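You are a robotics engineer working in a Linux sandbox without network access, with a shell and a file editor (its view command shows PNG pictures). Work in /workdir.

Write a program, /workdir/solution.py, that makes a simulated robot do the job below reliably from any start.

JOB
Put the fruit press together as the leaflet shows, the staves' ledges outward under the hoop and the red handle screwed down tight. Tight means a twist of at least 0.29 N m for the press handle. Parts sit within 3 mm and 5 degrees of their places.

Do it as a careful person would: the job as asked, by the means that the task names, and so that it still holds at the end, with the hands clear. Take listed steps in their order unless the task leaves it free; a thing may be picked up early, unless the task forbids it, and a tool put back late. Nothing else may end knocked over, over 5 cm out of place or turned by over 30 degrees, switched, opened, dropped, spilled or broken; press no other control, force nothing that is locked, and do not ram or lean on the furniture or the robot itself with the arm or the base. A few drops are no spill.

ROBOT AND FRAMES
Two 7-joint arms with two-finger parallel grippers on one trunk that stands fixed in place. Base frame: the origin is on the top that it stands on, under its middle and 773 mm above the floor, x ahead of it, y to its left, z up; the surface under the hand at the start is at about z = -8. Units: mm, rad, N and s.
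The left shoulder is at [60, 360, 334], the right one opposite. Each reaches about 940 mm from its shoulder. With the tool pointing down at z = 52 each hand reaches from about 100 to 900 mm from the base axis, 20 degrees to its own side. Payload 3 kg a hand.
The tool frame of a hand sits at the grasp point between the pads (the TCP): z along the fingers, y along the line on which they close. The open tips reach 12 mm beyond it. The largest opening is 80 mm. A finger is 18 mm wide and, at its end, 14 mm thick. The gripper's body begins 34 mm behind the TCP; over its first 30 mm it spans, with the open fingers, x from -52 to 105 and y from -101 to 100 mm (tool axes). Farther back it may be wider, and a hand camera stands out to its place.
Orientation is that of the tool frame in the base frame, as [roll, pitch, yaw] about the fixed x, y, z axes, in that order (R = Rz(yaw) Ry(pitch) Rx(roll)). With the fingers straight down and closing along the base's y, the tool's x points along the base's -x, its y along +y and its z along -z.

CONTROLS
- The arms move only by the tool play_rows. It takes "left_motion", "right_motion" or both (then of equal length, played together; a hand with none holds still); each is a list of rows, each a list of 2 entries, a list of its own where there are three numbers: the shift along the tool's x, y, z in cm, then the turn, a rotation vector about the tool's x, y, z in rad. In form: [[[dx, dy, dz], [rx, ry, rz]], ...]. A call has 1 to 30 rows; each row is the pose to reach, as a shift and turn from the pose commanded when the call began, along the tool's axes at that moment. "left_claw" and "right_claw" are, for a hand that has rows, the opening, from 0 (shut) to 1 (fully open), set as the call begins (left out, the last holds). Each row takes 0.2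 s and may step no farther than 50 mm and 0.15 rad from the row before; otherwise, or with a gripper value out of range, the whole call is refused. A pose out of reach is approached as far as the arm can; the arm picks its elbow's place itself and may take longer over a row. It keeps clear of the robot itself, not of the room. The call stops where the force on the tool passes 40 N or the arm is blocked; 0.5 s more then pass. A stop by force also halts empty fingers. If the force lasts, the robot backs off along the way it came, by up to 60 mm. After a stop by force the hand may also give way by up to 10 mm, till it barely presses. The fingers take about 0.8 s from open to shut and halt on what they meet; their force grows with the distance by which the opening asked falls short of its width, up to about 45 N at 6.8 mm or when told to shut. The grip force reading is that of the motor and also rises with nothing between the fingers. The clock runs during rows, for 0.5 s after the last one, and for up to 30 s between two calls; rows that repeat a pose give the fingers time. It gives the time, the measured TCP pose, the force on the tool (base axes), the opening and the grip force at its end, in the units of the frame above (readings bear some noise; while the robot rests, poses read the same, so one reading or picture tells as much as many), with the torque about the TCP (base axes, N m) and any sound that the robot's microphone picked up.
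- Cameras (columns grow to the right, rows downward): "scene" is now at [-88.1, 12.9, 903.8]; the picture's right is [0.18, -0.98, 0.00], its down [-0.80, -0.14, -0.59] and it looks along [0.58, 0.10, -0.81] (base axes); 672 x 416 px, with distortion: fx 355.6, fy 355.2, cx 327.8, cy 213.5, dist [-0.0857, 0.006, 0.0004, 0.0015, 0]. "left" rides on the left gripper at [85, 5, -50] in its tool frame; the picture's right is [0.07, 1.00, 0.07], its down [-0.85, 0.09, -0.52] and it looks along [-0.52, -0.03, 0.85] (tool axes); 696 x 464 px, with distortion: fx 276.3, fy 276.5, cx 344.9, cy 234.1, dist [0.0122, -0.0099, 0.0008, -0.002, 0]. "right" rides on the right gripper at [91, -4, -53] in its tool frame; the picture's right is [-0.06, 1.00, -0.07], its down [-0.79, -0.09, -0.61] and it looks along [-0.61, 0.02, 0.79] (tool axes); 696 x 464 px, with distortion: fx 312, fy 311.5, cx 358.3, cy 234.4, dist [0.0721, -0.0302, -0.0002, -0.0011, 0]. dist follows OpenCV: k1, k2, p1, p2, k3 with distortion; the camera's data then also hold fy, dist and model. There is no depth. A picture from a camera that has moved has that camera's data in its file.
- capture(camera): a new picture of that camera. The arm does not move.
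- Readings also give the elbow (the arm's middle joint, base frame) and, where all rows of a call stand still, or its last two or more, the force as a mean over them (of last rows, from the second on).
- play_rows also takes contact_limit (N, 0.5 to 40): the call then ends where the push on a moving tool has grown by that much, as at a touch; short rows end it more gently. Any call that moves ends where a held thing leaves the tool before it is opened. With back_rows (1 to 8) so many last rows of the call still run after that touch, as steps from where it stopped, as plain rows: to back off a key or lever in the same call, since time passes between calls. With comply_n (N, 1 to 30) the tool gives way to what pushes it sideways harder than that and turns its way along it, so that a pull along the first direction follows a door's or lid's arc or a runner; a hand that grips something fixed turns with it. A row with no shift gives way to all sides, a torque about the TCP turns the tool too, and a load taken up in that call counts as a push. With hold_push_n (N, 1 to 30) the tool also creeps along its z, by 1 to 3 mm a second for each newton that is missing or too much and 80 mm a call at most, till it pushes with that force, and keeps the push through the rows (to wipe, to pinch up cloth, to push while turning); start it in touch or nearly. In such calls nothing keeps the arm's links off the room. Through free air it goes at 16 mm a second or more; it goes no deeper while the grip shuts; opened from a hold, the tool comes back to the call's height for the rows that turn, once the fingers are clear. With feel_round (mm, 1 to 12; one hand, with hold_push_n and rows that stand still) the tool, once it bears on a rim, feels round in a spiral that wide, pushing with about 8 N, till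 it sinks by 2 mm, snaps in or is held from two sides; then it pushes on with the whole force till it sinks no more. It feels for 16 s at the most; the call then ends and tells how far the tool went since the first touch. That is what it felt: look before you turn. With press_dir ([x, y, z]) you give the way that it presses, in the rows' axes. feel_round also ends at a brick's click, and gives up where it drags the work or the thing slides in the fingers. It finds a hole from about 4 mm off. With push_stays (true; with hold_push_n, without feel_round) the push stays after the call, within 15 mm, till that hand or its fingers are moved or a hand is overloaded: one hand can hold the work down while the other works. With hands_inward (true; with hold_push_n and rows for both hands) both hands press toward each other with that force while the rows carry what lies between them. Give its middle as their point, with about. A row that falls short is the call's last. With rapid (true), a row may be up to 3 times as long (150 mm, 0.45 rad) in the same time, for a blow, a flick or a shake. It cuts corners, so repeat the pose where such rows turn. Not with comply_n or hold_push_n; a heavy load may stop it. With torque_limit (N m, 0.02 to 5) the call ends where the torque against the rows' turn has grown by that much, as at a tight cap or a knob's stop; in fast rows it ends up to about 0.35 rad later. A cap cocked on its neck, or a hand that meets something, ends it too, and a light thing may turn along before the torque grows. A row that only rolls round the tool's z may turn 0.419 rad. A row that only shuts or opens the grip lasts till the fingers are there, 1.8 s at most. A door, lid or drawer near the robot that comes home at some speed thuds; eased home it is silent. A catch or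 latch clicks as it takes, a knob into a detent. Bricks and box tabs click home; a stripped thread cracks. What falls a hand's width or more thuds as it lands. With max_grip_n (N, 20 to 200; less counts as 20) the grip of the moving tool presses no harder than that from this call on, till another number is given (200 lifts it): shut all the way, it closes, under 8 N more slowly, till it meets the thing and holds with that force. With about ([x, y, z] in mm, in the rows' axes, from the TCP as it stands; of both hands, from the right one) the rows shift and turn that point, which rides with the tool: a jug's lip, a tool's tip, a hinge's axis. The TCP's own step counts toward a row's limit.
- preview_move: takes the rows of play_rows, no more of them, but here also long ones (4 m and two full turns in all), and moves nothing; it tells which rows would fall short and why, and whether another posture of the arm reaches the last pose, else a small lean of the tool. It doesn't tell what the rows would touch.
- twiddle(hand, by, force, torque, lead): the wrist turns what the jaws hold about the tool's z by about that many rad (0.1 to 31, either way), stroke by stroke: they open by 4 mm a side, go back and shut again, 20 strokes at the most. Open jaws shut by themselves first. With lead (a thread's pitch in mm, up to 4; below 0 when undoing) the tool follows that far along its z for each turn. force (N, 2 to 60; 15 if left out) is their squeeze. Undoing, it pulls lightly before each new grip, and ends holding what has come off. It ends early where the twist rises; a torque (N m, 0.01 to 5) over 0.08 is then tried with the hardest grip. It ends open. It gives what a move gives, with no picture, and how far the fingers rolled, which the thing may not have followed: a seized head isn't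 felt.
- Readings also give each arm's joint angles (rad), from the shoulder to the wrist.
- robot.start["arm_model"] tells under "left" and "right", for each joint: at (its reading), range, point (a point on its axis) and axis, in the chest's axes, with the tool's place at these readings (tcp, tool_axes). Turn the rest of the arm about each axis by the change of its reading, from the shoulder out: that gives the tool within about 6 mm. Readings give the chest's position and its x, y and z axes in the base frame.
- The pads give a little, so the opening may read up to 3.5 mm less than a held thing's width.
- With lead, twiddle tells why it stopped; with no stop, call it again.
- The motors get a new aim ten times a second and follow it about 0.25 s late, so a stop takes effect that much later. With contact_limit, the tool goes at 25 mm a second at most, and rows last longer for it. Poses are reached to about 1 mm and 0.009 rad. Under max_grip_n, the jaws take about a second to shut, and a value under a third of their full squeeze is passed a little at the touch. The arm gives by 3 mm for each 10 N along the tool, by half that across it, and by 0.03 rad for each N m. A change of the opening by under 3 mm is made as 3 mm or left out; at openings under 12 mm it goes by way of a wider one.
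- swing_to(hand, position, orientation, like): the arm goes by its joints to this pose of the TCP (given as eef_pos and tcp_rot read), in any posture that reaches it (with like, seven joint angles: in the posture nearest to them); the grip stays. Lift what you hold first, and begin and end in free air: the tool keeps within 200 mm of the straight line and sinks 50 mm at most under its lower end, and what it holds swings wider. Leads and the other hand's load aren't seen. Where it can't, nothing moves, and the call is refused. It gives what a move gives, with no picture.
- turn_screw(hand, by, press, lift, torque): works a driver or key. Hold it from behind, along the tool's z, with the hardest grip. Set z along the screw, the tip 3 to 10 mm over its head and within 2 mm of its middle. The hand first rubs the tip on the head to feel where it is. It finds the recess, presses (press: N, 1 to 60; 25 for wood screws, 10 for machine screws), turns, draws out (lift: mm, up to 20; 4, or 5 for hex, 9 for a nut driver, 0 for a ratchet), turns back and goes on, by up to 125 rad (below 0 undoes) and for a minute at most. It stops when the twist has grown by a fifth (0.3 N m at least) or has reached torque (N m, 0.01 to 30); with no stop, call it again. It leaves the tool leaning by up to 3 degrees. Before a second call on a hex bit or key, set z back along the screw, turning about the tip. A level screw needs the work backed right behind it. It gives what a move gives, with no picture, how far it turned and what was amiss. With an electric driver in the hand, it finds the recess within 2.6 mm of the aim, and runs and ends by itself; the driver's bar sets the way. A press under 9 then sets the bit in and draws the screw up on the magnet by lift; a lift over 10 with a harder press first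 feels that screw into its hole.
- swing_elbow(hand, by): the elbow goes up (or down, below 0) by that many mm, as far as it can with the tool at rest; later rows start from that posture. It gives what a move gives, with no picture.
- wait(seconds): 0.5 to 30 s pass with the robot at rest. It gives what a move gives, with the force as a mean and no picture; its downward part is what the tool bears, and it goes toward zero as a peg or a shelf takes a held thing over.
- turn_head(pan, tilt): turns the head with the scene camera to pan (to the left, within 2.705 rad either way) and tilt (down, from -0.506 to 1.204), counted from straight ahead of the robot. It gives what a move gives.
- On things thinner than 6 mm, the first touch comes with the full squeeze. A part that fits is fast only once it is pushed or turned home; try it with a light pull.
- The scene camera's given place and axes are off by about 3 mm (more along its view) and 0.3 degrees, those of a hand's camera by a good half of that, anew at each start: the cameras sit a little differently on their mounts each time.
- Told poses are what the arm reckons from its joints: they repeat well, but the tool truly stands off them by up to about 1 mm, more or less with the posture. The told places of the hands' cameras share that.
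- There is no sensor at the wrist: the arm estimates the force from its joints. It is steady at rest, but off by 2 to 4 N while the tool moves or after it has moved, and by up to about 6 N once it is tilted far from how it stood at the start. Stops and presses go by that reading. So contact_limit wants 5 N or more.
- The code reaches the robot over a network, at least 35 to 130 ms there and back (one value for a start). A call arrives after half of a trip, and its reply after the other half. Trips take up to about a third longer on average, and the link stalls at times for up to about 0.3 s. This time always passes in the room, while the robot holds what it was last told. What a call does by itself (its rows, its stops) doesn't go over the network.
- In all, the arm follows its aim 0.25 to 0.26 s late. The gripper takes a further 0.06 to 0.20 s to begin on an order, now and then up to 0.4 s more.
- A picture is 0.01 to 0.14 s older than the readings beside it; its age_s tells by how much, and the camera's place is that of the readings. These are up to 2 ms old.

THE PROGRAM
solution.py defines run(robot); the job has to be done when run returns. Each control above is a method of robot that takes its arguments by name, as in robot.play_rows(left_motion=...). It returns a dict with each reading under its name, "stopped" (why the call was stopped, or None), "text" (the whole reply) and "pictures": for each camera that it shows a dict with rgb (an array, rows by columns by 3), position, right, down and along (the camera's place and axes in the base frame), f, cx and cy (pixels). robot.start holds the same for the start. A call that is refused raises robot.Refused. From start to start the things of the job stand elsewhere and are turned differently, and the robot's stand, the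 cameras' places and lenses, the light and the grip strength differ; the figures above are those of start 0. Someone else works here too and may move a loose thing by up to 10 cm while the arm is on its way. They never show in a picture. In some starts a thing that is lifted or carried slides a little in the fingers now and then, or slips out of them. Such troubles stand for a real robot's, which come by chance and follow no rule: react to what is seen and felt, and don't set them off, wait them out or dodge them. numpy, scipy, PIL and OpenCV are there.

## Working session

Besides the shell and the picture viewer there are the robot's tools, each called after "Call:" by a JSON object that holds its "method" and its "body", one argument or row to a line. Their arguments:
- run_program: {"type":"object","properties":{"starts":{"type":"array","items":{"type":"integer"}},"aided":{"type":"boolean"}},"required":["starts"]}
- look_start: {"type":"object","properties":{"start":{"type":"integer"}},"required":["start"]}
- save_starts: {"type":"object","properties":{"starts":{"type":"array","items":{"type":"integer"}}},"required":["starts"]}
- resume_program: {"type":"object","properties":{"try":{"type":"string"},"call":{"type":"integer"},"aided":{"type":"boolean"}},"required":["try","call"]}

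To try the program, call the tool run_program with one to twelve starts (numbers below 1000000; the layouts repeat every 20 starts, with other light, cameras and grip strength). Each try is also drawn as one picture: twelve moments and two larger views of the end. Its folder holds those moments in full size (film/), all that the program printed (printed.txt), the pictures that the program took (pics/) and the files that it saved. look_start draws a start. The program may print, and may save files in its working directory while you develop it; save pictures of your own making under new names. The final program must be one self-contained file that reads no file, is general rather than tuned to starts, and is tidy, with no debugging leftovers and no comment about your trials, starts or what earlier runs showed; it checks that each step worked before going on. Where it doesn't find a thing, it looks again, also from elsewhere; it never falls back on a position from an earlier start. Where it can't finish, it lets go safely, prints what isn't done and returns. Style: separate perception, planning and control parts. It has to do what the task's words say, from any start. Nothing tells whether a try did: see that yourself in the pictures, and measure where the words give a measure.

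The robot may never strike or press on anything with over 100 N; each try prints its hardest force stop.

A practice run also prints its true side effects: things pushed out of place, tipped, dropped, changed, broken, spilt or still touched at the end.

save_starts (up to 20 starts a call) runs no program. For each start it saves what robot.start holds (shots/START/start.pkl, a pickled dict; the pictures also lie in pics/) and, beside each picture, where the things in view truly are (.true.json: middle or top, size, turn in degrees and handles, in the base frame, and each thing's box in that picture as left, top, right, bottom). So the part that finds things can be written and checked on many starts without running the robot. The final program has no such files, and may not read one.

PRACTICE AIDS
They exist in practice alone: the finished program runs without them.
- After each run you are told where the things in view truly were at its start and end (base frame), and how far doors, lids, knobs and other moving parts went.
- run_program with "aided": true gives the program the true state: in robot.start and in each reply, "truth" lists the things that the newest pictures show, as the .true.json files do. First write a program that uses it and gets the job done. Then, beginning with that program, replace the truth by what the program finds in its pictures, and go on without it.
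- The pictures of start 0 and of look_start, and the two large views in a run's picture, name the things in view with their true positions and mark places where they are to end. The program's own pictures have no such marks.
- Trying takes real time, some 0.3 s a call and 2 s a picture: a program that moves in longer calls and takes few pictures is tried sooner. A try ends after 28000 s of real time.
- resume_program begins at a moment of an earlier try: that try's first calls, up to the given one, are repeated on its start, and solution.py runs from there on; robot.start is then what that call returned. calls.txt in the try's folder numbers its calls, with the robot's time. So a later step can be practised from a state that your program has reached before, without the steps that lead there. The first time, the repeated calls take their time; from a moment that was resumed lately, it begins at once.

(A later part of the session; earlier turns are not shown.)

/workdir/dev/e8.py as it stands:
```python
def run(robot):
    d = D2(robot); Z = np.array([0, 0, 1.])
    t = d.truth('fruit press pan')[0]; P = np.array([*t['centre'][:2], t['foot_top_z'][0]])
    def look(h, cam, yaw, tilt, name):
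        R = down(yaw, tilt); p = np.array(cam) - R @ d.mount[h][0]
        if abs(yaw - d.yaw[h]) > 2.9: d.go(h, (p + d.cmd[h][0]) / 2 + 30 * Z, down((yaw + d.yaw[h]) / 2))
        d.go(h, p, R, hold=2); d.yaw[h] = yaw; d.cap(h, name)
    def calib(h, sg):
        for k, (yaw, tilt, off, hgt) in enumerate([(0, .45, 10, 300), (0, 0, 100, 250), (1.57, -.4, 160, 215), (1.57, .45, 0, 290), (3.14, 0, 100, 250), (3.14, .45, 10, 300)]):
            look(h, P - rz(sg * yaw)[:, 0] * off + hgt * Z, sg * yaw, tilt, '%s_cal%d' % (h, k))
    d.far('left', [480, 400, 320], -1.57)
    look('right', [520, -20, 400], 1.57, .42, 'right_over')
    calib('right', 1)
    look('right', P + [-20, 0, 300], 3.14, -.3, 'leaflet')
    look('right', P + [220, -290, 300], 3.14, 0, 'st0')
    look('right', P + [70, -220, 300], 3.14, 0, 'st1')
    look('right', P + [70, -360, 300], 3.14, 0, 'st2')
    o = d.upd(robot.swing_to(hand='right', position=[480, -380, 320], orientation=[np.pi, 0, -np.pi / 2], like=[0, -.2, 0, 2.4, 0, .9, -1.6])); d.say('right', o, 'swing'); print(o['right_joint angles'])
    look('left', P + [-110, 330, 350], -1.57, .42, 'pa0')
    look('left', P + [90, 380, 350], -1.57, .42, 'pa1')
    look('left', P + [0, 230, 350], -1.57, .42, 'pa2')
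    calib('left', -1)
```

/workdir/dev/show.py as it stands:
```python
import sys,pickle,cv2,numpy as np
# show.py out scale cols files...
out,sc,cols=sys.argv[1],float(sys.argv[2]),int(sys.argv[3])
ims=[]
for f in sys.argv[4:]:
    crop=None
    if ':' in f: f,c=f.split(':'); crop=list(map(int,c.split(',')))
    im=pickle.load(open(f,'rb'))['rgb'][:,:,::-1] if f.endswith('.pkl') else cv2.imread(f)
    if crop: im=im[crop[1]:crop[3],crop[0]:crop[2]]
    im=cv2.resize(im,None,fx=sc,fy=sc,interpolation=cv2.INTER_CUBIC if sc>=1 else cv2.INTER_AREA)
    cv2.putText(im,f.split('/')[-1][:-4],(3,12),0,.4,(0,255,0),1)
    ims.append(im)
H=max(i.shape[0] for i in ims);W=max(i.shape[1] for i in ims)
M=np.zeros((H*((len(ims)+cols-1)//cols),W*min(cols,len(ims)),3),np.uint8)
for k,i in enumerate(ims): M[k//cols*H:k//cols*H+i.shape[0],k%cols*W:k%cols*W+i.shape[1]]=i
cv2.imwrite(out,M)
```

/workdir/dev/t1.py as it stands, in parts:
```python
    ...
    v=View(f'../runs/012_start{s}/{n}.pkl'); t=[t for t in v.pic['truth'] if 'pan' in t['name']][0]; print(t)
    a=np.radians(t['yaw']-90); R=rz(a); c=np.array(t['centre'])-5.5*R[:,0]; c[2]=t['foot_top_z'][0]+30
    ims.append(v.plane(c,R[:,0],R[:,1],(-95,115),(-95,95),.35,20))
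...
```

View /workdir/v/a.png

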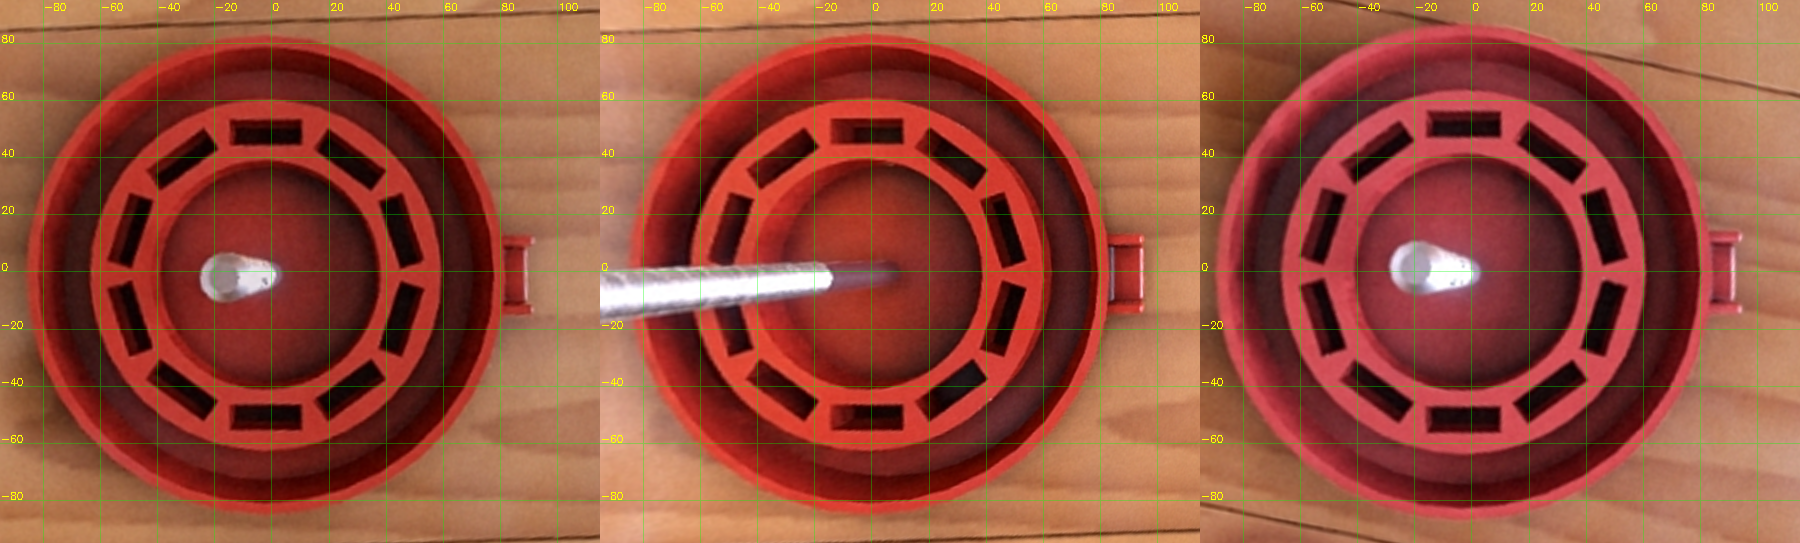

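```bash
mkdir -p /workdir/src; cd /workdir/src; cat > a_geometry.py <<'E'
"""Puts the fruit press together: drain plate, staves, hoop, pressing plate, blocks, washer and handle.

The file has five parts: geometry (frames and the parts' shapes), perception (finding shapes in the
hand cameras' pictures), planning (grasps and free places), control (moving one arm) and the job.
Lengths are in mm, angles in rad, all in the base frame unless a name says otherwise.
"""
import copy
import itertools

import cv2
import numpy as np
from scipy.spatial.transform import Rotation

# ======================================================================================================
# Geometry
# ======================================================================================================

X, Y, Z = np.eye(3)


def turn(vector):
    """The rotation matrix (or matrices) of a rotation vector."""
    return Rotation.from_rotvec(vector).as_matrix()


def rotvec(matrix):
    return Rotation.from_matrix(matrix).as_rotvec()


def norm(vector):
    return np.linalg.norm(vector, axis=-1)


def unit(vector):
    return vector / (norm(vector)[..., None] + 1e-9)


def heading(vector):
    return np.arctan2(vector[1], vector[0])


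def level(angle):
    """The horizontal unit vector (or vectors) with this heading."""
    return np.stack([np.cos(angle), np.sin(angle), np.zeros_like(angle, float)], -1)


def wrap(angle):
    return (angle + np.pi) % (2 * np.pi) - np.pi


def angle_between(a, b):
    return np.arctan2(norm(np.cross(a, b)), a @ b)


def swing(a, b):
    """The smallest rotation that takes direction a to direction b."""
    return turn(unit(np.cross(a, b)) * angle_between(a, b))


class Pose:
    """A rigid placement: origin p and axes R (as columns)."""

    def __init__(self, p=(0, 0, 0), R=None):
        self.p = np.array(p, float)
        self.R = np.eye(3) if R is None else np.array(R, float)
        self.x, self.y, self.z = self.R.T

    def __call__(self, points):
        return np.asarray(points, float) @ self.R.T + self.p

    def __matmul__(self, other):
        return Pose(self(other.p), self.R @ other.R)

    def local(self, points):
        return (points - self.p) @ self.R

    def inverse(self):
        return Pose(-self.p @ self.R, self.R.T)

    def shifted(self, shift):
        return Pose(self.p + shift, self.R)

    def turned(self, rotation, about):
        return Pose(about + rotation @ (self.p - about), rotation @ self.R)


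class Shape:
    """The edges by which a thing is seen and the solids (boxes, tubes round z) that it fills."""

    def __init__(self, name, height=0.0, radius=0.0):
        self.name, self.height, self.radius = name, height, radius
        self.edges = np.zeros((0, 3, 3))  # point, tangent, direction of the lighter side (0 if unknown)
        self.boxes, self.tubes, self.barrels = [], [], []

    def _add(self, points, tangents, light):
        self.edges = np.concatenate([self.edges, np.stack(np.broadcast_arrays(points, tangents, light), 1)])

    def line(self, a, b, count, light=(0, 0, 0)):
        a, b = np.array(a, float), np.array(b, float)
        self._add(a + (b - a) * np.linspace(0, 1, count + 2)[1:-1, None], unit(b - a), np.array(light, float))

    def circle(self, radius, z, count, light=0, centre=(0, 0, 0)):
        """A level circle; light is +1 where it is lighter outside and -1 where it is lighter inside."""
        out = level((np.arange(count) + 0.5) * 2 * np.pi / count)
        self._add(out * radius + z * Z + centre, np.cross(Z, out), out * light)

    def box(self, low, high, spacing=None):
        """A solid box, with edge points about that far apart."""
        low, high = np.minimum(low, high).astype(float), np.maximum(low, high).astype(float)
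        self.boxes.append((low, high))
        corners = [np.array(c) for c in itertools.product(*zip(low, high))]
        for a, b in itertools.combinations(corners, 2):
            if spacing and np.count_nonzero(a - b) == 1:
                self.line(a, b, max(1, int(norm(b - a) / spacing)))

    def tube(self, inner, outer, bottom, top, count=0):
        """A solid tube, with so many edge points on each outer rim."""
        self.tubes.append((inner, outer, bottom, top))
        if count:
            self.circle(outer, bottom, count)
            self.circle(outer, top, count)
            self.barrels.append((outer, bottom, top))

    def edges_from(self, eye):
        """The fixed edges and the barrels' outlines as this eye has them."""
        edges = [self.edges]
        for radius, bottom, top in self.barrels:
            if norm(eye[:2]) > 1.3 * radius and top - bottom > 9:
                heights = np.linspace(bottom, top, int((top - bottom) / 5) + 2)[1:-1, None] * Z
                for side in (-1, 1):
                    out = level(heading(eye) + side * np.arccos(radius / norm(eye[:2])))
                    edges.append(np.stack(np.broadcast_arrays(out * radius + heights, Z, 0 * Z), 1))
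        return np.concatenate(edges)

    def hides(self, points, eye, margin):
        """Which of the points the solids, grown by the margin, hide from the eye."""
        ray = eye - points
        ray[np.abs(ray) < 1e-9] = 1e-9
        hidden = np.zeros(len(points), bool)
        for low, high in self.boxes:
            a, b = (low - margin - points) / ray, (high + margin - points) / ray
            hidden |= np.maximum(np.minimum(a, b).max(1), 0) < np.minimum(np.maximum(a, b).min(1), 1)
        nearest = -(points * ray)[:, :2].sum(1) / (ray * ray)[:, :2].sum(1)
        for inner, outer, bottom, top in self.tubes:
            ends = (np.array([[bottom - margin], [top + margin]]) - points[:, 2]) / ray[:, 2]
            a, b = np.clip(np.sort(ends, 0), 0, 1)
            at_a, at_b, least = (norm((points + t[:, None] * ray)[:, :2]) for t in (a, b, np.clip(nearest, a, b)))
            hidden |= (a < b) & (least < outer + margin) & (np.maximum(at_a, at_b) > inner - margin)
        return hidden

    def distance(self, points):
        """How far each point is from the solids; below 0 inside them."""
        gaps = [np.maximum(low - points, points - high) for low, high in self.boxes]
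        polar = np.c_[norm(points[:, :2]), points[:, 2]]
        gaps += [np.maximum((inner, bottom) - polar, polar - (outer, top)) for inner, outer, bottom, top in self.tubes]
        return np.min([norm(np.maximum(gap, 0)) + np.minimum(gap.max(1), 0) for gap in gaps], 0)


class Thing:
    """A shape at a pose and a scale. Its score tells how well the pictures bore it out, from 0 to 1."""

    def __init__(self, shape, pose, scale=1.0, score=0.0):
        self.shape, self.pose, self.scale, self.score = shape, pose, scale, score

    def at(self, pose):
        return Thing(self.shape, pose, self.scale, self.score)

    def world(self, points):
        return self.pose(np.asarray(points, float) * self.scale)

    def local(self, points):
        return self.pose.local(points) / self.scale

    def distance(self, points):
        return self.shape.distance(self.local(points)) * self.scale

    @property
    def middle(self):
        return self.world(self.shape.height / 2 * Z)

    @property
    def top(self):
        return self.world(self.shape.height * Z)

    @property
    def tilt(self):
        return angle_between(self.pose.z, Z)

    @property
    def cloud(self):
        return self.world(self.shape.edges[:, 0])


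E
cat > c_vision.py <<'E'
# ======================================================================================================
# Perception: cameras and edge fitting
# ======================================================================================================

def sample(image, pixels, how=cv2.INTER_LINEAR, border=cv2.BORDER_CONSTANT):
    """The image at a two-dimensional array of pixel places."""
    return cv2.remap(image, np.ascontiguousarray(pixels, np.float32), None, how, borderMode=border)


def edge_field(image, floor):
    """Per pixel, the edge normal as a doubled-angle vector, nearing length 1 well above the floor."""
    gx = cv2.Sobel(image, cv2.CV_32F, 1, 0, scale=1 / 8)
    gy = cv2.Sobel(image, cv2.CV_32F, 0, 1, scale=1 / 8)
    xx, yy, xy = (cv2.transform(product, np.ones((1, 3))) for product in (gx * gx, gy * gy, gx * gy))
    return np.dstack([xx - yy, 2 * xy]) / (xx + yy + np.float32(floor) ** 2)[..., None]


def doubled_normal(tangents):
    """What edge_field holds on a sharp edge that runs along these tangents."""
    u, v = tangents[..., 0], tangents[..., 1]
    return np.stack([v * v - u * u, -2 * u * v], -1) / (u * u + v * v + 1e-9)[..., None]


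class View:
    """A picture, the camera that took it and the fingers that stand in its way."""

    def __init__(self, picture, fingers=None, mount_error=Pose()):
        axes = np.stack([picture["right"], picture["down"], picture["along"]], 1)
        self.told = Pose(picture["position"], turn(rotvec(axes)))
        self.pose = self.told @ mount_error
        self.focal = np.array([picture["f"], picture.get("fy", picture["f"])], float)
        self.centre = np.array([picture["cx"], picture["cy"]], float)
        self.dist = [float(k) for k in picture.get("dist", [0] * 5)]
        self.fingers = fingers
        self.image = cv2.GaussianBlur(np.asarray(picture["rgb"], np.float32), (0, 0), 0.7)
        self.size = np.array(self.image.shape[1::-1])
        self.toned = 100 * np.log(self.image + 40)
        self.field = edge_field(self.toned, 5.0)

    def remounted(self, mount_error):
        view = copy.copy(self)
        view.pose = self.told @ mount_error
        return view

    def project(self, points):
        local = self.pose.local(points)
        depth = np.maximum(local[..., 2], 1)
        x, y = local[..., 0] / depth, local[..., 1] / depth
        k1, k2, p1, p2, k3 = self.dist
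        r = x * x + y * y
        near = r < 3
        gain = 1 + near * r * (k1 + r * (k2 + r * k3))
        u = x * gain + near * (2 * p1 * x * y + p2 * (r + 2 * x * x))
        v = y * gain + near * (2 * p2 * x * y + p1 * (r + 2 * y * y))
        return np.stack([u, v], -1) * self.focal + self.centre

    def shows(self, points, blockers=(), border=6):
        """Which points lie in the picture with neither a finger nor a blocker before them."""
        pixels = self.project(points)
        shown = ((pixels > border) & (pixels < self.size - 1 - border)).all(1)
        for thing in [*blockers, *([self.fingers] if self.fingers else [])]:
            shown &= ~thing.shape.hides(thing.local(points), thing.local(self.pose.p), 0.8)
        return shown

    def colours(self, points):
        return sample(self.image, self.project(points)[None], border=cv2.BORDER_REPLICATE)[0]

    def visible_edges(self, thing, blockers=()):
        eye = thing.local(self.pose.p)
        edges = thing.shape.edges_from(eye)
        edges = edges[~thing.shape.hides(edges[:, 0], eye, -0.1)]
        return edges[self.shows(thing.world(edges[:, 0]), blockers)]

    def measure(self, thing, edges, reach):
        """Looks across each edge, so many pixels to both sides: place, normal and strength of what it meets."""
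        points = thing.world(edges[:, 0])
        at = self.project(points)
        along = unit(self.project(points + 0.2 * edges[:, 1] @ thing.pose.R.T) - at)
        normal = along[:, ::-1] * (1, -1)
        lighter = np.sign(((self.project(points + 0.2 * edges[:, 2] @ thing.pose.R.T) - at) * normal).sum(1))
        steps = np.arange(-reach - 1, reach + 1.01, 0.5)
        across = at[:, None] + normal[:, None] * steps[:, None]
        profile = sum(sample(self.image, across + k * along[:, None], cv2.INTER_CUBIC, cv2.BORDER_REPLICATE)
                      for k in (-1, 0, 1)) / 3
        change = profile[:, 2:] - profile[:, :-2]
        slope = norm(change) * (change.sum(2) * lighter[:, None] >= 0)
        before, peak, after, steps = slope[:, :-2], slope[:, 1:-1], slope[:, 2:], steps[2:-2]
        strength = peak ** 2 / (peak ** 2 + 7.0 ** 2) * ((peak >= before) & (peak >= after))
        best = np.argmax(strength * np.sqrt(peak) * np.exp(-(steps / reach) ** 2), 1)
        before, peak, after, strength = (a[np.arange(len(at)), best] for a in (before, peak, after, strength))
        offset = steps[best] + 0.25 * np.clip((after - before) / (2 * peak - before - after + 1e-6), -1, 1)
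        return at + normal * offset[:, None], normal, strength


def nudged(thing, step, frame):
    """The thing after a shift (step[:3]) and a turn (step[3:6]) in the given frame."""
    return thing.at(frame @ Pose(step[:3], turn(step[3:6])) @ frame.inverse() @ thing.pose)


def edge_score(thing, views, blockers=()):
    """The share of the thing's visible edges that the pictures show, from about 0 to 1."""
    return _step_scores(thing, views, blockers, np.zeros((1, 6)), thing.pose, 400)[0]


def _step_scores(thing, views, blockers, steps, frame, points, seen_as=None):
    rotations = (frame.R @ turn(steps[:, 3:]) @ frame.R.T).transpose(0, 2, 1)
    origins = frame(steps[:, :3])[:, None]
    total, count = np.zeros(len(steps)), 0
    for view in views:
        edges = view.visible_edges(seen_as or thing, blockers)
        weight = len(edges)
        if weight:
            edges = edges[np.unique(np.linspace(0, weight - 1, points).astype(int))]
            places = (thing.world(edges[:, 0]) - frame.p) @ rotations + origins
            pixels = view.project(places)
            tangents = view.project(places + 0.3 * edges[:, 1] @ thing.pose.R.T @ rotations) - pixels
            total += weight * (sample(view.field, pixels) * doubled_normal(tangents)).sum(2).mean(1)
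            count += weight
    return total / (count + 5)


def search(thing, views, spread, blockers=(), frame=None, tries=1000):
    """The best-scoring pose within the spread (three shifts, three turns) round the thing's own."""
    frame, spread = frame or thing.pose, np.array(spread, float)
    random = np.random.default_rng(0)
    steps = random.uniform(-1, 1, (tries, 6)) * spread
    steps[:tries // 3] *= np.linspace(0, 1, tries // 3)[:, None]
    best = thing
    for narrowing in (0.25, 0.14, 0.08, 0.04, 0.02, 0.0):
        scores = _step_scores(thing, views, blockers, steps, frame, 40 + 80 // len(views), best)
        kept = steps[np.argsort(-scores)[:25]]
        best = nudged(thing, kept[0], frame)
        tried = np.repeat(kept, 12, 0) + random.normal(size=(300, 6)) * spread * narrowing
        steps = np.clip(np.concatenate([kept, tried]), -spread, spread)
    best.score = edge_score(best, views, blockers)
    return best


def solve_edges(arrange, prior, blockers, reaches):
    """Robust least squares of edge distances. arrange(x) gives the thing and the views for the unknowns
    x, which are expected within the prior of 0."""
    prior = np.array(prior, float)
    free = np.diag(prior)[prior > 0]
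    x = np.zeros(len(free))
    for reach in reaches:
        thing, views = arrange(x @ free)
        edges = [view.visible_edges(thing, blockers) for view in views]
        found = [view.measure(thing, e, reach) for view, e in zip(views, edges) if len(e)]
        if not found:
            break
        place, normal, strength = (np.concatenate(a) for a in zip(*found))

        def misses(x):
            thing, views = arrange(x @ free)
            pixels = np.concatenate([view.project(thing.world(e[:, 0])) for view, e in zip(views, edges)])
            return ((pixels - place) * normal).sum(1)

        miss = misses(x)
        slopes = np.stack([(misses(x + 1e-3 * k) - miss) / 1e-3 for k in np.eye(len(x))], 1)
        step = np.zeros(len(x))
        for _ in range(6):
            weighted = slopes.T * strength / (1 + ((miss + slopes @ step) / (0.25 * reach)) ** 2)
            step = -np.linalg.solve(weighted @ slopes + np.eye(len(x)), weighted @ miss + x)
        x = x + step
    return x @ free


def refine(thing, views, prior, blockers=(), frame=None, reaches=(3, 2, 2, 1.5)):
    """The nearby pose that lays the thing's edges on those of the pictures, to a part of a pixel."""
    frame = frame or thing.pose
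    step = solve_edges(lambda x: (nudged(thing, x, frame), views), prior, blockers, reaches)
    fitted = nudged(thing, step, frame)
    fitted.score = edge_score(fitted, views, blockers)
    return fitted


def fit(thing, views, spread, blockers=(), frame=None, tries=1000):
    return refine(search(thing, views, spread, blockers, frame, tries), views, spread, blockers, frame)


class PlanView:
    """A view redrawn as a map of level planes, in which a shape's level edges are looked for all over."""

    def __init__(self, view, centre, half_size, cell=1.25):
        self.view, self.cell = view, cell
        ticks = np.arange(-half_size, half_size, cell)
        self.grid = np.stack([*np.meshgrid(centre[0] + ticks, centre[1] + ticks), np.zeros((len(ticks),) * 2)], -1)
        self.fields = {}

    def drawn(self, image, z):
        return sample(image, self.view.project(self.grid + z * Z))

    def field(self, z):
        if z not in self.fields:
            self.fields[z] = edge_field(cv2.GaussianBlur(self.drawn(self.view.toned, z), (0, 0), 0.7), 4.0)
        return self.fields[z]

    def response(self, thing):
        """For each cell, the score of the thing's upward edges if its origin stood there."""
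        edges = thing.shape.edges
        edges = edges[~thing.shape.hides(edges[:, 0], thing.local(thing.pose.p + 1e5 * Z), -0.1)]
        points, tangents = thing.world(edges[:, 0]), edges[:, 1] @ thing.pose.R.T
        upward = (np.abs(tangents[:, 2]) < 0.4) & (thing.distance(points + Z) > 0.5)
        points, normals = points[upward], doubled_normal(tangents[upward])
        cells = np.round((points - thing.pose.p)[:, :2] / self.cell).astype(int)
        heights = 3 * np.round(points[:, 2] / 3)
        half, total = np.abs(cells).max(), 0
        for z in np.unique(heights):
            kernel = np.zeros((2 * half + 1, 2 * half + 1, 2), np.float32)
            np.add.at(kernel, tuple((cells[heights == z, ::-1] + half).T), normals[heights == z])
            for k in (0, 1):
                total = total + cv2.filter2D(self.field(z)[..., k], -1, kernel[..., k], borderType=cv2.BORDER_CONSTANT)
        return total / len(points)

    def peaks(self, scores, count, apart):
        """The cells of the highest local peaks of a map of scores."""
        size = 2 * int(apart / self.cell) + 1
        rows, columns = np.nonzero((scores >= cv2.dilate(scores, np.ones((size, size)))) & (scores > 0.05))
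        order = np.argsort(-scores[rows, columns])[:count]
        return list(zip(rows[order], columns[order]))

    def scan(self, things, count):
        """The likeliest places for any of these things, which differ in height or turn."""
        scores = np.stack([self.response(thing) for thing in things])
        found = []
        for cell in self.peaks(scores.max(0), count, 12):
            best = int(np.argmax(scores[(slice(None), *cell)]))
            pose = things[best].pose
            found.append(things[best].at(Pose(self.grid[cell] + pose.p[2] * Z, pose.R)))
            found[-1].score = scores[(best, *cell)]
        return found


E
cat > b_shapes.py <<'E'
# The parts at scale 1, each with z up from its underside. The pan's x points to the spout, a stave's x
# to its ledge, the hoop's x to a lug and the handle's x along a wing.
FLOOR, RING_TOP, SPINDLE_TOP = 13.0, 31.0, 161.0
SLOTS, SLOT_RADIUS = 10, 52.0
LEDGE_BOTTOM, LEDGE_TOP = 53.0, 60.0


def slot_frame(index):
    """Where a stave stands in the pan, counted to the left from the spout."""
    axes = turn((index + 0.5) * 2 * np.pi / SLOTS * Z)
    return Pose(SLOT_RADIUS * axes[:, 0] + FLOOR * Z, axes)


def pan_shape(ht=4.8, hw=13.35, r1=41.8, r2=64.0, r3=84.0, r4=88.0, zr=30.0):
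    pan = Shape("pan", SPINDLE_TOP, 100.0)
    for index, side in itertools.product(range(SLOTS), (-1, 1)):
        slot, z = slot_frame(index), RING_TOP - FLOOR
        pan.line(slot([ht * side, -hw, z]), slot([ht * side, hw, z]), 5, side * slot.x)
        pan.line(slot([-ht, hw * side, z]), slot([ht, hw * side, z]), 2, side * slot.y)
    pan.circle(r1, RING_TOP, 40, 1)
    pan.circle(r2, RING_TOP, 70, -1)
    pan.circle(r3, zr, 70, 1)
    pan.circle(r4, zr, 70)
    pan.tube(0, r4, 0, FLOOR)
    pan.tube(r1, r2, 0, RING_TOP)
    pan.tube(r3, r4, 0, zr)
    pan.tube(0, 5, 0, SPINDLE_TOP)
    return pan


def finger_shape(opening):
    """The two fingers in the tool frame."""
    fingers = Shape("fingers")
    for side in (-1, 1):
        inner = side * opening / 2
        for half_width, thickness, back, front in ((9, 14, -6, 12), (10, 21, -20, -6), (11, 27, -36, -20)):
            fingers.box((-half_width, inner, back), (half_width, inner + side * thickness, front), 4)
    return fingers


PAN = pan_shape()
E
cat > ../dev/lib.py <<'E'
import glob,os,pickle,sys,time
_src=''.join(open(f).read() for f in sorted(glob.glob('/workdir/src/[a-y]_*.py')))
open('/tmp/_all.py','w').write(_src)
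exec(compile(_src,'/tmp/_all.py','exec'))
np.set_printoptions(precision=2,suppress=True,linewidth=170)
STARTS=[1,2,3,4,5,6,7,8,9,20]
def load(f,me=Pose()):
    pic=pickle.load(open(f,'rb')); v=View(pic,Thing(finger_shape(pic['width']),Pose(*pic['tool'])),me); v.truth=pic.get('truth'); v.rgb=pic['rgb']; v.tool=Pose(*pic['tool']); return v
def ds(s,n,me=Pose()): return load(f'/workdir/runs/012_start{s}/{n}.pkl',me)
COLS=[(0,255,0),(255,255,0),(255,0,255),(0,255,255),(255,128,0),(255,255,255)]
def draw(v,things,sc=2,crop=None,blockers=(),label=True,size=None):
    rgb=getattr(v,'rgb',None); rgb=v.image.astype(np.uint8) if rgb is None else rgb
    if isinstance(crop,(int,float)):
        c=v.project(things[0].middle); crop=(c[0]-crop,c[1]-crop,c[0]+crop,c[1]+crop)
    if crop is None: crop=(0,0,rgb.shape[1],rgb.shape[0])
    if size: sc=size/(crop[2]-crop[0])
    M=np.array([[sc,0,-crop[0]*sc],[0,sc,-crop[1]*sc]],float)
    im=cv2.warpAffine(np.ascontiguousarray(rgb[:,:,::-1]),M,(int(round((crop[2]-crop[0])*sc)),int(round((crop[3]-crop[1])*sc))),flags=cv2.INTER_CUBIC)
    for t,c in zip(things,COLS*50):
        P=t if isinstance(t,np.ndarray) else t.world(v.visible_edges(t,[b for b in blockers if b is not t])[:,0])
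        for p in (v.project(P)-crop[:2])*sc:
            if np.abs(p).max()<9000: cv2.circle(im,tuple(np.round(p*16).astype(int).tolist()),12,c,-1,cv2.LINE_AA,4)
        if label and not isinstance(t,np.ndarray):
            p=(v.project(t.middle)-crop[:2])*sc
            if np.abs(p).max()<9000: cv2.putText(im,'%s %.2f'%(t.shape.name[:5],t.score),(int(p[0])+12,int(p[1])) if label is True else (2,12),0,.4,c,1)
    return im
def montage(ims,cols,out='/workdir/v/a.png'):
    H=max(i.shape[0] for i in ims);W=max(i.shape[1] for i in ims)
    M=np.zeros((H*((len(ims)+cols-1)//cols),W*min(cols,len(ims)),3),np.uint8)
    for k,i in enumerate(ims): M[k//cols*H:k//cols*H+i.shape[0],k%cols*W:k%cols*W+i.shape[1]]=i
    cv2.imwrite(out,M)
E
cat > ../dev/t2.py <<'E'
from lib import *
for s in STARTS:
    v=ds(s,'right_over'); t=[t for t in v.truth if 'pan' in t['name']][0]
    t0=time.time()
    pv=PlanView(v,[520,0],300)
    c=pv.scan([Thing(PAN,Pose([0,0,-5],turn(a*Z)),sc) for a in np.arange(4)*np.pi/20 for sc in (.9,.935,.97,1.005,1.04)],3)
    print(s,t['centre'],t['yaw'],[(x.pose.p,x.scale,round(float(x.score),2)) for x in c],time.time()-t0)
E
cd ../dev; python3 t2.py
```

```text
1 [584.0, -1.0, 70.0] 115.0 [(array([578.75,  -5.  ,  -5.  ]), 0.935, 0.89), (array([578.75, 216.25,  -5.  ]), 0.935, 0.19), (array([391.25, 251.25,  -5.  ]), 1.04, 0.15)] 0.4264817237854004
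2 [471.0, -31.0, 74.0] 104.0 [(array([461.25, -32.5 ,  -5.  ]), 0.97, 0.78), (array([496.25, 205.  ,  -5.  ]), 0.935, 0.22), (array([267.5 , 126.25,  -5.  ]), 0.9, 0.16)] 0.38701295852661133
3 [509.0, 59.0, 69.0] 86.0 [(array([501.25,  62.5 ,  -5.  ]), 0.935, 0.79), (array([466.25, 273.75,  -5.  ]), 0.9, 0.2), (array([ 447.5, -155. ,   -5. ]), 0.9, 0.18)] 0.3898048400878906
4 [585.0, -59.0, 70.0] 81.0 [(array([578.75, -57.5 ,  -5.  ]), 0.935, 0.92), (array([608.75, 183.75,  -5.  ]), 0.9, 0.16), (array([726.25, 212.5 ,  -5.  ]), 0.9, 0.15)] 0.37553834915161133
5 [523.0, 70.0, 70.0] 105.0 [(array([516.25,  66.25,  -5.  ]), 0.97, 0.77), (array([ 445.  , -176.25,   -5.  ]), 0.9, 0.2), (array([ 426.25, -162.5 ,   -5.  ]), 0.9, 0.19)] 0.37482142448425293
6 [496.0, 25.0, 76.0] 82.0 [(array([487.5 ,  26.25,  -5.  ]), 0.97, 0.92), (array([487.5, 235. ,  -5. ]), 0.9, 0.21), (array([608.75, -35.  ,  -5.  ]), 0.9, 0.15)] 0.3965282440185547
7 [506.0, 38.0, 67.0] 98.0 [(array([498.75,  36.25,  -5.  ]), 0.9, 0.9), (array([536.25, 258.75,  -5.  ]), 0.9, 0.15), (array([292.5,  17.5,  -5. ]), 0.9, 0.14)] 0.37131738662719727
8 [511.0, -53.0, 71.0] 96.0 [(array([507.5 , -51.25,  -5.  ]), 0.935, 0.86), (array([366.25, 215.  ,  -5.  ]), 0.9, 0.17), (array([351.25, 230.  ,  -5.  ]), 0.9, 0.17)] 0.3840351104736328
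9 [550.0, 115.0, 70.0] 70.0 [(array([543.75, 116.25,  -5.  ]), 0.97, 0.84), (array([ 468.75, -120.  ,   -5.  ]), 0.935, 0.17), (array([ 470. , -132.5,   -5. ]), 0.9, 0.16)] 0.3894474506378174
20 [571.0, 49.0, 67.0] 111.0 [(array([562.5 ,  48.75,  -5.  ]), 0.935, 0.83), (array([280.,  15.,  -5.]), 0.9, 0.16), (array([698.75,  35.  ,  -5.  ]), 0.97, 0.14)] 0.38380002975463867
```

```bash
cd /workdir/dev; cat > t3.py <<'E'
from lib import *
def mount(x): return Pose(x[:3],turn(x[3:6]))
def calib(pan,views,dims=False):
    d0=np.array(pan_shape.__defaults__)
    cache={}
    def arrange(x):
        t=nudged(pan,x[:6],pan.pose); t.scale=pan.scale+x[6]
        return t,[v.remounted(mount(x[7:13])) for v in views]
    x=solve_edges(arrange,[20,20,20,0,0,.2,.1,4,4,6,.008,.008,.008],(),(8,6,4,3,2,1.5,1.5))
    t,vs=arrange(x); t.score=edge_score(t,vs); return t,x[7:]
def dimfit(shape_fn,d0,items,prior=[5,5,5,0,0,.1],iters=(3,2,1.5),sig=None,blk=None):
    # items: list of (thing, views); joint fit of dims and poses
    d=np.array(d0,float); items=list(items); prior=np.array(prior); free=np.diag(prior)[prior>0]
    for reach in iters:
        H=np.diag(1/np.array(sig if sig is not None else np.ones(len(d))*3)**2); g=H@(d-d0); sh=shape_fn(*d); shs=[shape_fn(*(d+1e-3*k)) for k in np.eye(len(d))]; back=[]
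        for i,(t,vs) in enumerate(items):
            t.shape=sh; J=[];r=[];w=[]
            for v in vs:
                eye=t.local(v.pose.p); e=sh.edges_from(eye); ok=~sh.hides(e[:,0],eye,-.1)&v.shows(t.world(e[:,0]),blk[i] if blk else ())
                if not ok.any(): continue
                pl,n,st=v.measure(t,e[ok],reach); f=lambda P:((v.project(P)-pl)*n).sum(1); m=f(t.world(e[ok,0]))
                try: J.append(np.stack([(f(t.world(s.edges_from(eye)[ok,0]))-m)/1e-3 for s in shs]+[(f(nudged(t,1e-3*k,t.pose).world(e[ok,0]))-m)/1e-3 for k in free],1))
                except IndexError: continue
                r.append(m); w.append(st/(1+(m/(.4*reach))**2))
            J=np.concatenate(J);r=np.concatenate(r);w=np.concatenate(w); A=(J.T*w)@J; b=(J.T*w)@r; n=len(d)
            C=np.linalg.inv(A[n:,n:]+np.eye(len(free))); H=H+A[:n,:n]-A[:n,n:]@C@A[n:,:n]; g=g+b[:n]-A[:n,n:]@C@b[n:]; back.append((C,A[n:,:n],b[n:]))
        dd=-np.linalg.solve(H,g); d+=dd
        for (t,vs),(C,B,b) in zip(items,back): t.pose=nudged(t,-(C@(b+B@dd))@free,t.pose).pose
        print(reach,dict(zip(shape_fn.__code__.co_varnames,d.round(2).tolist())))
    return d
if __name__=='__main__':
  out={};items=[]
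  for s in STARTS:
    v=ds(s,'right_over'); t=[t for t in v.truth if 'pan' in t['name']][0]
    c=PlanView(v,[520,0],300).scan([Thing(PAN,Pose([0,0,-5],turn(a*Z)),sc) for a in np.arange(4)*np.pi/20 for sc in (.9,.935,.97,1.005,1.04)],1)[0]
    print(s,t['centre'],t['yaw'],t['foot_top_z'],t['size'],np.array(t['size'])/[176,188,161])
    for h in ('right','left'):
        V=[ds(s,f'{h}_cal{k}') for k in range(6)]
        for sel in ([1,2,4],[0,2,4,5],range(6)):
            p,m=calib(c,[V[k] for k in sel]); print('  ',h,p.pose.p,'%.2f %.4f %.2f'%(np.degrees(heading(p.pose.x))%36,p.scale,p.score),m[:3],m[3:]*1000)
        out[s,h]=(p.pose.p,heading(p.pose.x),p.scale,m); items.append((p,[v.remounted(mount(m)) for v in V]))
  pickle.dump(out,open('cal.pkl','wb'))
  dimfit(pan_shape,pan_shape.__defaults__,items)
E
python3 t3.py
```

```text
1 [584.0, -1.0, 70.0] 115.0 [-7.0, 146.0] [167.0, 179.0, 153.0] [0.95 0.95 0.95]
   right [579.08  -3.95  -9.69] 24.34 0.9665 0.92 [ 0.15  0.8  -0.83] [-1.04 -4.15  3.8 ]
   right [579.15  -3.96  -7.62] 24.44 0.9480 0.92 [0.14 0.69 2.51] [-1.22 -3.25  2.34]
   right [579.19  -3.93  -8.11] 24.54 0.9517 0.92 [-0.42  0.54  1.82] [-1.85 -1.08  1.88]
   left [579.08  -3.89  -9.68] 25.06 0.9670 0.91 [-0.36 -0.11  0.8 ] [-2.12  4.3  -5.45]
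   left [579.2   -3.78  -7.42] 24.94 0.9462 0.92 [-0.05 -0.2   4.59] [-3.26  3.   -3.25]
   left [579.21  -3.81  -7.48] 24.92 0.9466 0.92 [ 0.35 -0.09  4.52] [-2.86  1.48 -3.5 ]
2 [471.0, -31.0, 74.0] 104.0 [-1.0, 150.0] [165.0, 177.0, 151.0] [0.94 0.94 0.94]
   right [465.88 -32.49  -5.75] 14.17 0.9673 0.90 [-3.74 -1.89 -0.52] [-0.82 -0.51  3.65]
   right [466.13 -32.53  -3.96] 14.39 0.9485 0.91 [-4.08 -2.08  3.12] [-2.06  2.51  0.32]
   right [466.07 -32.5   -3.4 ] 14.37 0.9443 0.91 [-4.14 -1.49  3.95] [-0.17  2.75  1.57]
   left [466.35 -32.44  -4.27] 14.38 0.9521 0.89 [-1.15 -0.45 -2.02] [0.93 0.66 2.1 ]
   left [466.41 -32.49  -2.98] 14.45 0.9382 0.90 [-1.25 -0.4   0.78] [1.49 2.09 1.24]
   left [466.43 -32.43  -1.86] 14.53 0.9286 0.90 [-1.41 -0.2   2.72] [2.37 3.17 0.96]
3 [509.0, 59.0, 69.0] 86.0 [-8.0, 145.0] [167.0, 178.0, 152.0] [0.95 0.95 0.94]
   right [502.87  59.6  -11.65] 31.50 0.9701 0.92 [ 0.06 -1.6  -0.27] [ 3.9  -4.18  5.81]
   right [503.08  59.54  -7.45] 31.61 0.9327 0.92 [ 0.49 -1.67  6.76] [ 1.95 -3.58  4.32]
   right [502.99  59.59  -9.04] 31.61 0.9471 0.93 [ 0.06 -2.05  3.81] [ 0.55 -2.89  4.81]
   left [502.88  59.57  -9.09] 31.91 0.9456 0.90 [-1.03 -1.14 -0.92] [-2.05 -0.27 -3.37]
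   left [502.98  59.53  -8.87] 32.07 0.9397 0.90 [-1.3  -1.3   0.66] [-1.3   1.59 -4.38]
   left [502.83  59.54  -9.77] 32.15 0.9490 0.91 [-1.65 -1.11 -1.43] [-1.31  2.62 -5.82]
4 [585.0, -59.0, 70.0] 81.0 [-6.0, 146.0] [166.0, 178.0, 152.0] [0.94 0.95 0.94]
   right [579.34 -58.64  -7.17] 26.07 0.9379 0.91 [ 0.32 -1.65  2.63] [-0.53 -4.73  4.95]
   right [579.32 -58.72  -7.42] 26.30 0.9384 0.92 [-0.13 -1.43  2.62] [ 1.22 -1.66  2.16]
   right [579.37 -58.68  -6.86] 26.32 0.9331 0.92 [-0.79 -1.39  3.8 ] [1.83 0.5  3.12]
   left [579.01 -59.11  -8.89] 26.48 0.9612 0.92 [ 0.13  0.83 -2.19] [-1.06  0.19  0.71]
   left [579.09 -59.11  -6.95] 26.39 0.9418 0.92 [0.62 0.78 1.57] [-0.01 -1.4   1.84]
   left [579.07 -59.13  -7.56] 26.36 0.9467 0.93 [0.63 0.54 0.51] [-1.26 -1.7   2.18]
5 [523.0, 70.0, 70.0] 105.0 [-10.0, 150.0] [175.0, 187.0, 160.0] [0.99 0.99 0.99]
   right [516.9   68.43 -13.49] 14.69 1.0208 0.87 [-0.19  0.58 -1.16] [-2.68 -1.11  2.65]
   right [517.16  68.44 -11.25] 14.87 0.9953 0.88 [-0.53  0.14  3.52] [-2.37  0.11  0.54]
   right [517.06  68.46 -11.95] 14.78 1.0026 0.89 [-0.61  0.49  2.11] [-1.87  0.42  1.57]
   left [517.14  68.03 -12.52] 14.35 1.0023 0.88 [ 0.14 -2.53 -2.32] [ 0.07 -3.13  8.24]
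   left [517.18  68.1  -11.54] 14.51 0.9950 0.88 [-0.41 -2.1  -1.18] [ 1.05 -0.49  6.79]
   left [517.18  68.08 -12.05] 14.47 0.9993 0.89 [-0.34 -2.51 -2.  ] [-0.43 -0.91  7.2 ]
6 [496.0, 25.0, 76.0] 82.0 [-1.0, 153.0] [168.0, 180.0, 154.0] [0.95 0.96 0.96]
   right [489.66  25.93  -4.26] 27.57 0.9739 0.91 [-1.13 -0.39  3.24] [-1.03 -4.06  3.44]
   right [489.71  25.84  -3.5 ] 27.95 0.9645 0.91 [-1.98 -0.09  5.03] [ 1.57  1.   -0.47]
   right [489.7   25.89  -2.96] 27.85 0.9591 0.91 [-2.12 -0.14  6.14] [1.8  0.87 0.84]
   left [489.43  25.27  -2.92] 28.45 0.9589 0.91 [-2.65 -0.02 -0.07] [-3.11  4.92 -6.9 ]
   left [489.56  25.31  -1.15] 28.38 0.9423 0.91 [-2.44 -0.    3.16] [-2.9   3.95 -5.65]
   left [489.45  25.26  -2.05] 28.42 0.9507 0.91 [-2.4  -0.07  1.39] [-3.55  4.09 -6.97]
7 [506.0, 38.0, 67.0] 98.0 [-8.0, 141.0] [164.0, 175.0, 150.0] [0.93 0.93 0.93]
   right [500.8   37.61 -11.4 ] 8.17 0.9382 0.91 [-3.48 -1.53  0.8 ] [-3.01  3.6  -1.09]
   right [500.86  37.72 -10.24] 8.01 0.9272 0.91 [-3.05 -1.87  2.85] [-3.66  1.35  0.65]
   right [500.9   37.65  -9.11] 8.01 0.9177 0.92 [-2.4  -1.59  4.77] [-1.73 -0.45 -0.32]
   left [501.15  38.17  -8.03] 7.82 0.9220 0.92 [-1.17 -1.45 -0.71] [-1.14  0.46 -0.24]
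   left [501.26  38.16 -10.17] 7.69 0.9339 0.92 [-1.03 -1.33 -2.68] [ 1.39 -0.69  1.65]
   left [501.18  38.17  -9.67] 7.76 0.9312 0.92 [-1.02 -0.4  -2.06] [ 4.45 -0.6   0.35]
8 [511.0, -53.0, 71.0] 96.0 [-4.0, 146.0] [164.0, 175.0, 150.0] [0.93 0.93 0.93]
   right [505.52 -53.99  -5.07] 6.21 0.9343 0.92 [ 0.84 -1.15 -1.75] [ 0.49  3.72 -0.28]
   right [505.69 -53.94  -3.82] 6.16 0.9205 0.92 [ 1.11 -1.56  1.15] [ 0.74  2.35 -0.04]
   right [505.55 -53.96  -5.1 ] 6.10 0.9338 0.93 [ 1.43 -1.14 -1.69] [0.6  0.92 0.57]
   left [505.39 -54.07  -7.07] 6.17 0.9442 0.93 [-1.29 -0.34 -1.46] [-1.66 -0.69 -2.22]
   left [505.56 -53.98  -4.23] 6.00 0.9193 0.94 [-1.25 -0.45  3.41] [-3.07 -2.46  0.47]
   left [505.54 -54.    -4.18] 6.03 0.9191 0.94 [-1.08 -0.27  3.36] [-2.52 -2.83 -0.44]
9 [550.0, 115.0, 70.0] 70.0 [-10.0, 149.0] [173.0, 185.0, 158.0] [0.98 0.98 0.98]
   right [544.2  117.69 -12.62] 16.44 1.0040 0.93 [-1.09 -0.42 -1.88] [-4.01  5.48 -5.76]
   right [544.26 117.91 -12.35] 16.24 0.9948 0.93 [-0.98 -0.66  0.15] [-3.2   3.16 -2.91]
   right [544.26 117.79 -11.79] 16.16 0.9909 0.93 [-0.31 -0.42  0.93] [-1.93  0.85 -3.4 ]
   left [543.83 117.14 -10.05] 16.05 0.9726 0.92 [-1.17 -1.94  1.52] [ 0.55 -0.38 -2.11]
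   left [543.89 117.19 -10.2 ] 15.92 0.9743 0.92 [-0.83 -2.14  1.2 ] [-0.18 -1.98 -0.1 ]
   left [543.87 117.17 -10.39] 15.90 0.9761 0.93 [-0.58 -2.07  0.88] [ 0.06 -2.87 -0.35]
20 [571.0, 49.0, 67.0] 111.0 [-8.0, 142.0] [164.0, 175.0, 150.0] [0.93 0.93 0.93]
   right [565.03  47.46  -9.62] 20.63 0.9327 0.91 [-2.18 -1.44  1.34] [ 1.44 -3.61  1.45]
   right [565.21  47.31  -9.12] 21.17 0.9264 0.92 [-3.25 -1.59  2.63] [ 1.78  2.97 -5.19]
   right [565.15  47.38  -9.47] 21.11 0.9299 0.92 [-3.76 -1.14  1.99] [ 2.99  4.58 -4.05]
   left [565.69  46.66 -11.72] 20.91 0.9485 0.91 [-1.08 -0.78 -2.28] [-2.42  2.89 -3.2 ]
   left [565.86  46.76  -8.9 ] 20.79 0.9235 0.91 [-0.87 -0.89  2.47] [-3.42  1.36 -1.53]
   left [565.85  46.74  -8.88] 20.78 0.9234 0.91 [-0.74 -0.87  2.54] [-3.42  0.95 -1.68]
3 {'ht': 4.56, 'hw': 13.0, 'r1': 41.78, 'r2': 64.22, 'r3': 83.87, 'r4': 88.1, 'zr': 28.89}
2 {'ht': 4.54, 'hw': 12.99, 'r1': 41.79, 'r2': 64.22, 'r3': 83.86, 'r4': 88.11, 'zr': 28.82}
1.5 {'ht': 4.54, 'hw': 12.99, 'r1': 41.79, 'r2': 64.22, 'r3': 83.86, 'r4': 88.11, 'zr': 28.81}
```

```bash
cd /workdir/dev; sed -i 's/def pan_shape(.*/def pan_shape(ht=4.55, hw=13.0, r1=41.8, r2=64.2, r3=83.85, r4=88.1, zr=28.0):/' ../src/b_shapes.py; cat > t4.py <<'E'
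from t3 import *
out={};items=[];E={}
for s in STARTS:
    v=ds(s,'right_over'); t=[t for t in v.truth if 'pan' in t['name']][0]
    c=PlanView(v,[520,0],300).scan([Thing(PAN,Pose([0,0,-5],turn(a*Z)),sc) for a in np.arange(4)*np.pi/20 for sc in (.9,.935,.97,1.005,1.04)],1)[0]
    st=np.mean(np.array(t['size'])/[176,188,161]); zt=(sum(t['foot_top_z'])+t['centre'][2])/3-80.5*st
    print(s,'%.4f %.2f'%(st,zt))
    for h in ('right','left'):
        V=[ds(s,f'{h}_cal{k}') for k in range(6)]+([v,ds(s,'st0')] if h=='right' else [ds(s,'pa2'),ds(s,'pa1')])
        for sel in ((1,2,4,6),(0,2,4,5,6),(0,1,2,3,4,5,6,7)):
            p,m=calib(c,[V[k] for k in sel]); e=(p.scale-st)*100,p.pose.p[2]+31*p.scale-zt-31*st; E.setdefault((h,sel),[]).append(e)
            print('  ',h,p.pose.p,'%.2f ds %.2f dz %.2f %.2f'%(np.degrees(heading(p.pose.x))%36,*e,p.score),m[:3],m[3:]*1000)
        out[s,h]=(p.pose.p,heading(p.pose.x),p.scale,m); items.append((p,[v.remounted(mount(m)) for v in V]))
for k,e in E.items(): print(k,np.mean(e,0),np.std(e,0))
pickle.dump(out,open('cal.pkl','wb'))
dimfit(pan_shape,pan_shape.__defaults__,items)
E
python3 t4.py | tail -24
```

```text
   left [505.47 -54.    -4.22] 6.21 ds -0.25 dz -0.31 0.94 [-1.21  0.73  1.36] [ 0.77 -1.56 -3.11]
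9 0.9828 -9.45
   right [544.32 117.65 -10.21] 16.11 ds 0.06 dz -0.74 0.93 [-0.42 -0.01  2.76] [ 0.43  0.82 -2.71]
   right [544.3  117.86 -10.71] 16.10 ds 0.26 dz -1.18 0.93 [-0.97 -0.3   2.56] [-0.51  2.39 -1.78]
   right [544.32 117.77 -10.48] 16.07 ds 0.07 dz -1.01 0.93 [-0.55 -0.49  2.92] [-0.85  1.04 -1.96]
   left [543.77 117.19 -10.95] 15.90 ds 0.21 dz -1.44 0.93 [-0.91 -1.74 -0.35] [ 2.47 -1.35 -0.23]
   left [543.8  117.22 -10.21] 15.92 ds -0.00 dz -0.76 0.93 [-0.88 -1.54 -0.31] [ 1.85 -1.51 -0.47]
   left [543.84 117.2  -10.18] 15.93 ds -0.00 dz -0.73 0.93 [-0.63 -1.64 -0.27] [ 1.57 -2.41 -0.93]
20 0.9314 -7.98
   right [565.1   47.41  -9.02] 20.92 ds -0.03 dz -1.05 0.92 [-3.03 -1.37  2.02] [ 2.2   0.87 -1.95]
   right [565.12  47.27  -9.09] 21.04 ds 0.15 dz -1.06 0.92 [-2.49 -0.76  1.53] [ 4.17  0.04 -5.01]
   right [565.11  47.33  -9.43] 20.86 ds 0.46 dz -1.30 0.92 [-2.53 -0.88  0.87] [ 3.51 -0.58 -2.04]
   left [565.81  46.69  -9.82] 20.71 ds 0.28 dz -1.76 0.91 [-0.75 -0.65  1.06] [-1.32  0.92 -0.45]
   left [565.81  46.76  -8.86] 20.71 ds -0.04 dz -0.89 0.92 [-0.98 -0.29  1.13] [-1.72  1.68 -0.23]
   left [565.84  46.74  -8.76] 20.73 ds -0.08 dz -0.80 0.92 [-0.7  -0.47  1.27] [-2.35  0.79 -0.7 ]
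('right', (1, 2, 4, 6)) [-0.21 -0.69] [0.23 0.53]
('right', (0, 2, 4, 5, 6)) [-0.21 -0.74] [0.27 0.58]
('right', (0, 1, 2, 3, 4, 5, 6, 7)) [-0.1  -0.84] [0.22 0.44]
('left', (1, 2, 4, 6)) [ 0.06 -1.1 ] [0.21 0.46]
('left', (0, 2, 4, 5, 6)) [-0.06 -0.75] [0.11 0.28]
('left', (0, 1, 2, 3, 4, 5, 6, 7)) [-0.1 -0.7] [0.1  0.28]
3 {'ht': 4.52, 'hw': 12.96, 'r1': 41.71, 'r2': 64.14, 'r3': 83.75, 'r4': 88.01, 'zr': 28.68}
2 {'ht': 4.51, 'hw': 12.96, 'r1': 41.71, 'r2': 64.13, 'r3': 83.72, 'r4': 87.99, 'zr': 28.81}
1.5 {'ht': 4.51, 'hw': 12.96, 'r1': 41.72, 'r2': 64.13, 'r3': 83.72, 'r4': 87.98, 'zr': 28.84}
```

```bash
cd /workdir/dev; cat >> t3.py <<'E'
def getcal(s,h):
    p,a,sc,m=pickle.load(open('/workdir/dev/cal.pkl','rb'))[s,h]; return Thing(PAN,Pose(p,turn(a*Z)),sc),mount(m)
E
cat > t5.py <<'E'
from t3 import *
for g in (1,1.6,2.2):
  for names in (['right_over'],['right_cal4','right_cal1']):
    items=[]
    for s in STARTS:
        p,m=getcal(s,'right'); V=[ds(s,n,m) for n in names]
        for v in V: v.image=cv2.GaussianBlur(((v.rgb/160)**g*160).astype(np.float32),(0,0),.7)
        items.append((p,V))
    print(g,names); dimfit(pan_shape,pan_shape.__defaults__,items,iters=(2,1.5))
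E
python3 t5.py; cd ..; python3 dev/show.py v/a.png 1.3 2 runs/005_start0/{pre,held0,hover,touch}.pkl
```

```text
1 ['right_over']
2 {'ht': 4.34, 'hw': 12.86, 'r1': 41.56, 'r2': 64.12, 'r3': 83.47, 'r4': 87.96, 'zr': 28.94}
1.5 {'ht': 4.33, 'hw': 12.85, 'r1': 41.54, 'r2': 64.11, 'r3': 83.44, 'r4': 87.95, 'zr': 29.01}
1 ['right_cal4', 'right_cal1']
2 {'ht': 4.54, 'hw': 13.05, 'r1': 41.77, 'r2': 64.16, 'r3': 83.76, 'r4': 87.97, 'zr': 28.79}
1.5 {'ht': 4.54, 'hw': 13.05, 'r1': 41.76, 'r2': 64.15, 'r3': 83.75, 'r4': 87.96, 'zr': 28.86}
1.6 ['right_over']
2 {'ht': 4.62, 'hw': 13.11, 'r1': 41.67, 'r2': 63.98, 'r3': 83.48, 'r4': 87.92, 'zr': 29.26}
1.5 {'ht': 4.62, 'hw': 13.11, 'r1': 41.67, 'r2': 63.97, 'r3': 83.46, 'r4': 87.91, 'zr': 29.32}
1.6 ['right_cal4', 'right_cal1']
2 {'ht': 4.68, 'hw': 13.2, 'r1': 41.84, 'r2': 64.09, 'r3': 83.79, 'r4': 87.95, 'zr': 28.94}
1.5 {'ht': 4.69, 'hw': 13.21, 'r1': 41.85, 'r2': 64.08, 'r3': 83.79, 'r4': 87.93, 'zr': 29.01}
2.2 ['right_over']
2 {'ht': 4.84, 'hw': 13.31, 'r1': 41.79, 'r2': 63.83, 'r3': 83.52, 'r4': 87.86, 'zr': 29.46}
1.5 {'ht': 4.85, 'hw': 13.32, 'r1': 41.8, 'r2': 63.82, 'r3': 83.51, 'r4': 87.84, 'zr': 29.52}
2.2 ['right_cal4', 'right_cal1']
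2 {'ht': 4.79, 'hw': 13.32, 'r1': 41.91, 'r2': 64.03, 'r3': 83.82, 'r4': 87.92, 'zr': 29.04}
1.5 {'ht': 4.81, 'hw': 13.34, 'r1': 41.92, 'r2': 64.01, 'r3': 83.82, 'r4': 87.9, 'zr': 29.11}
```

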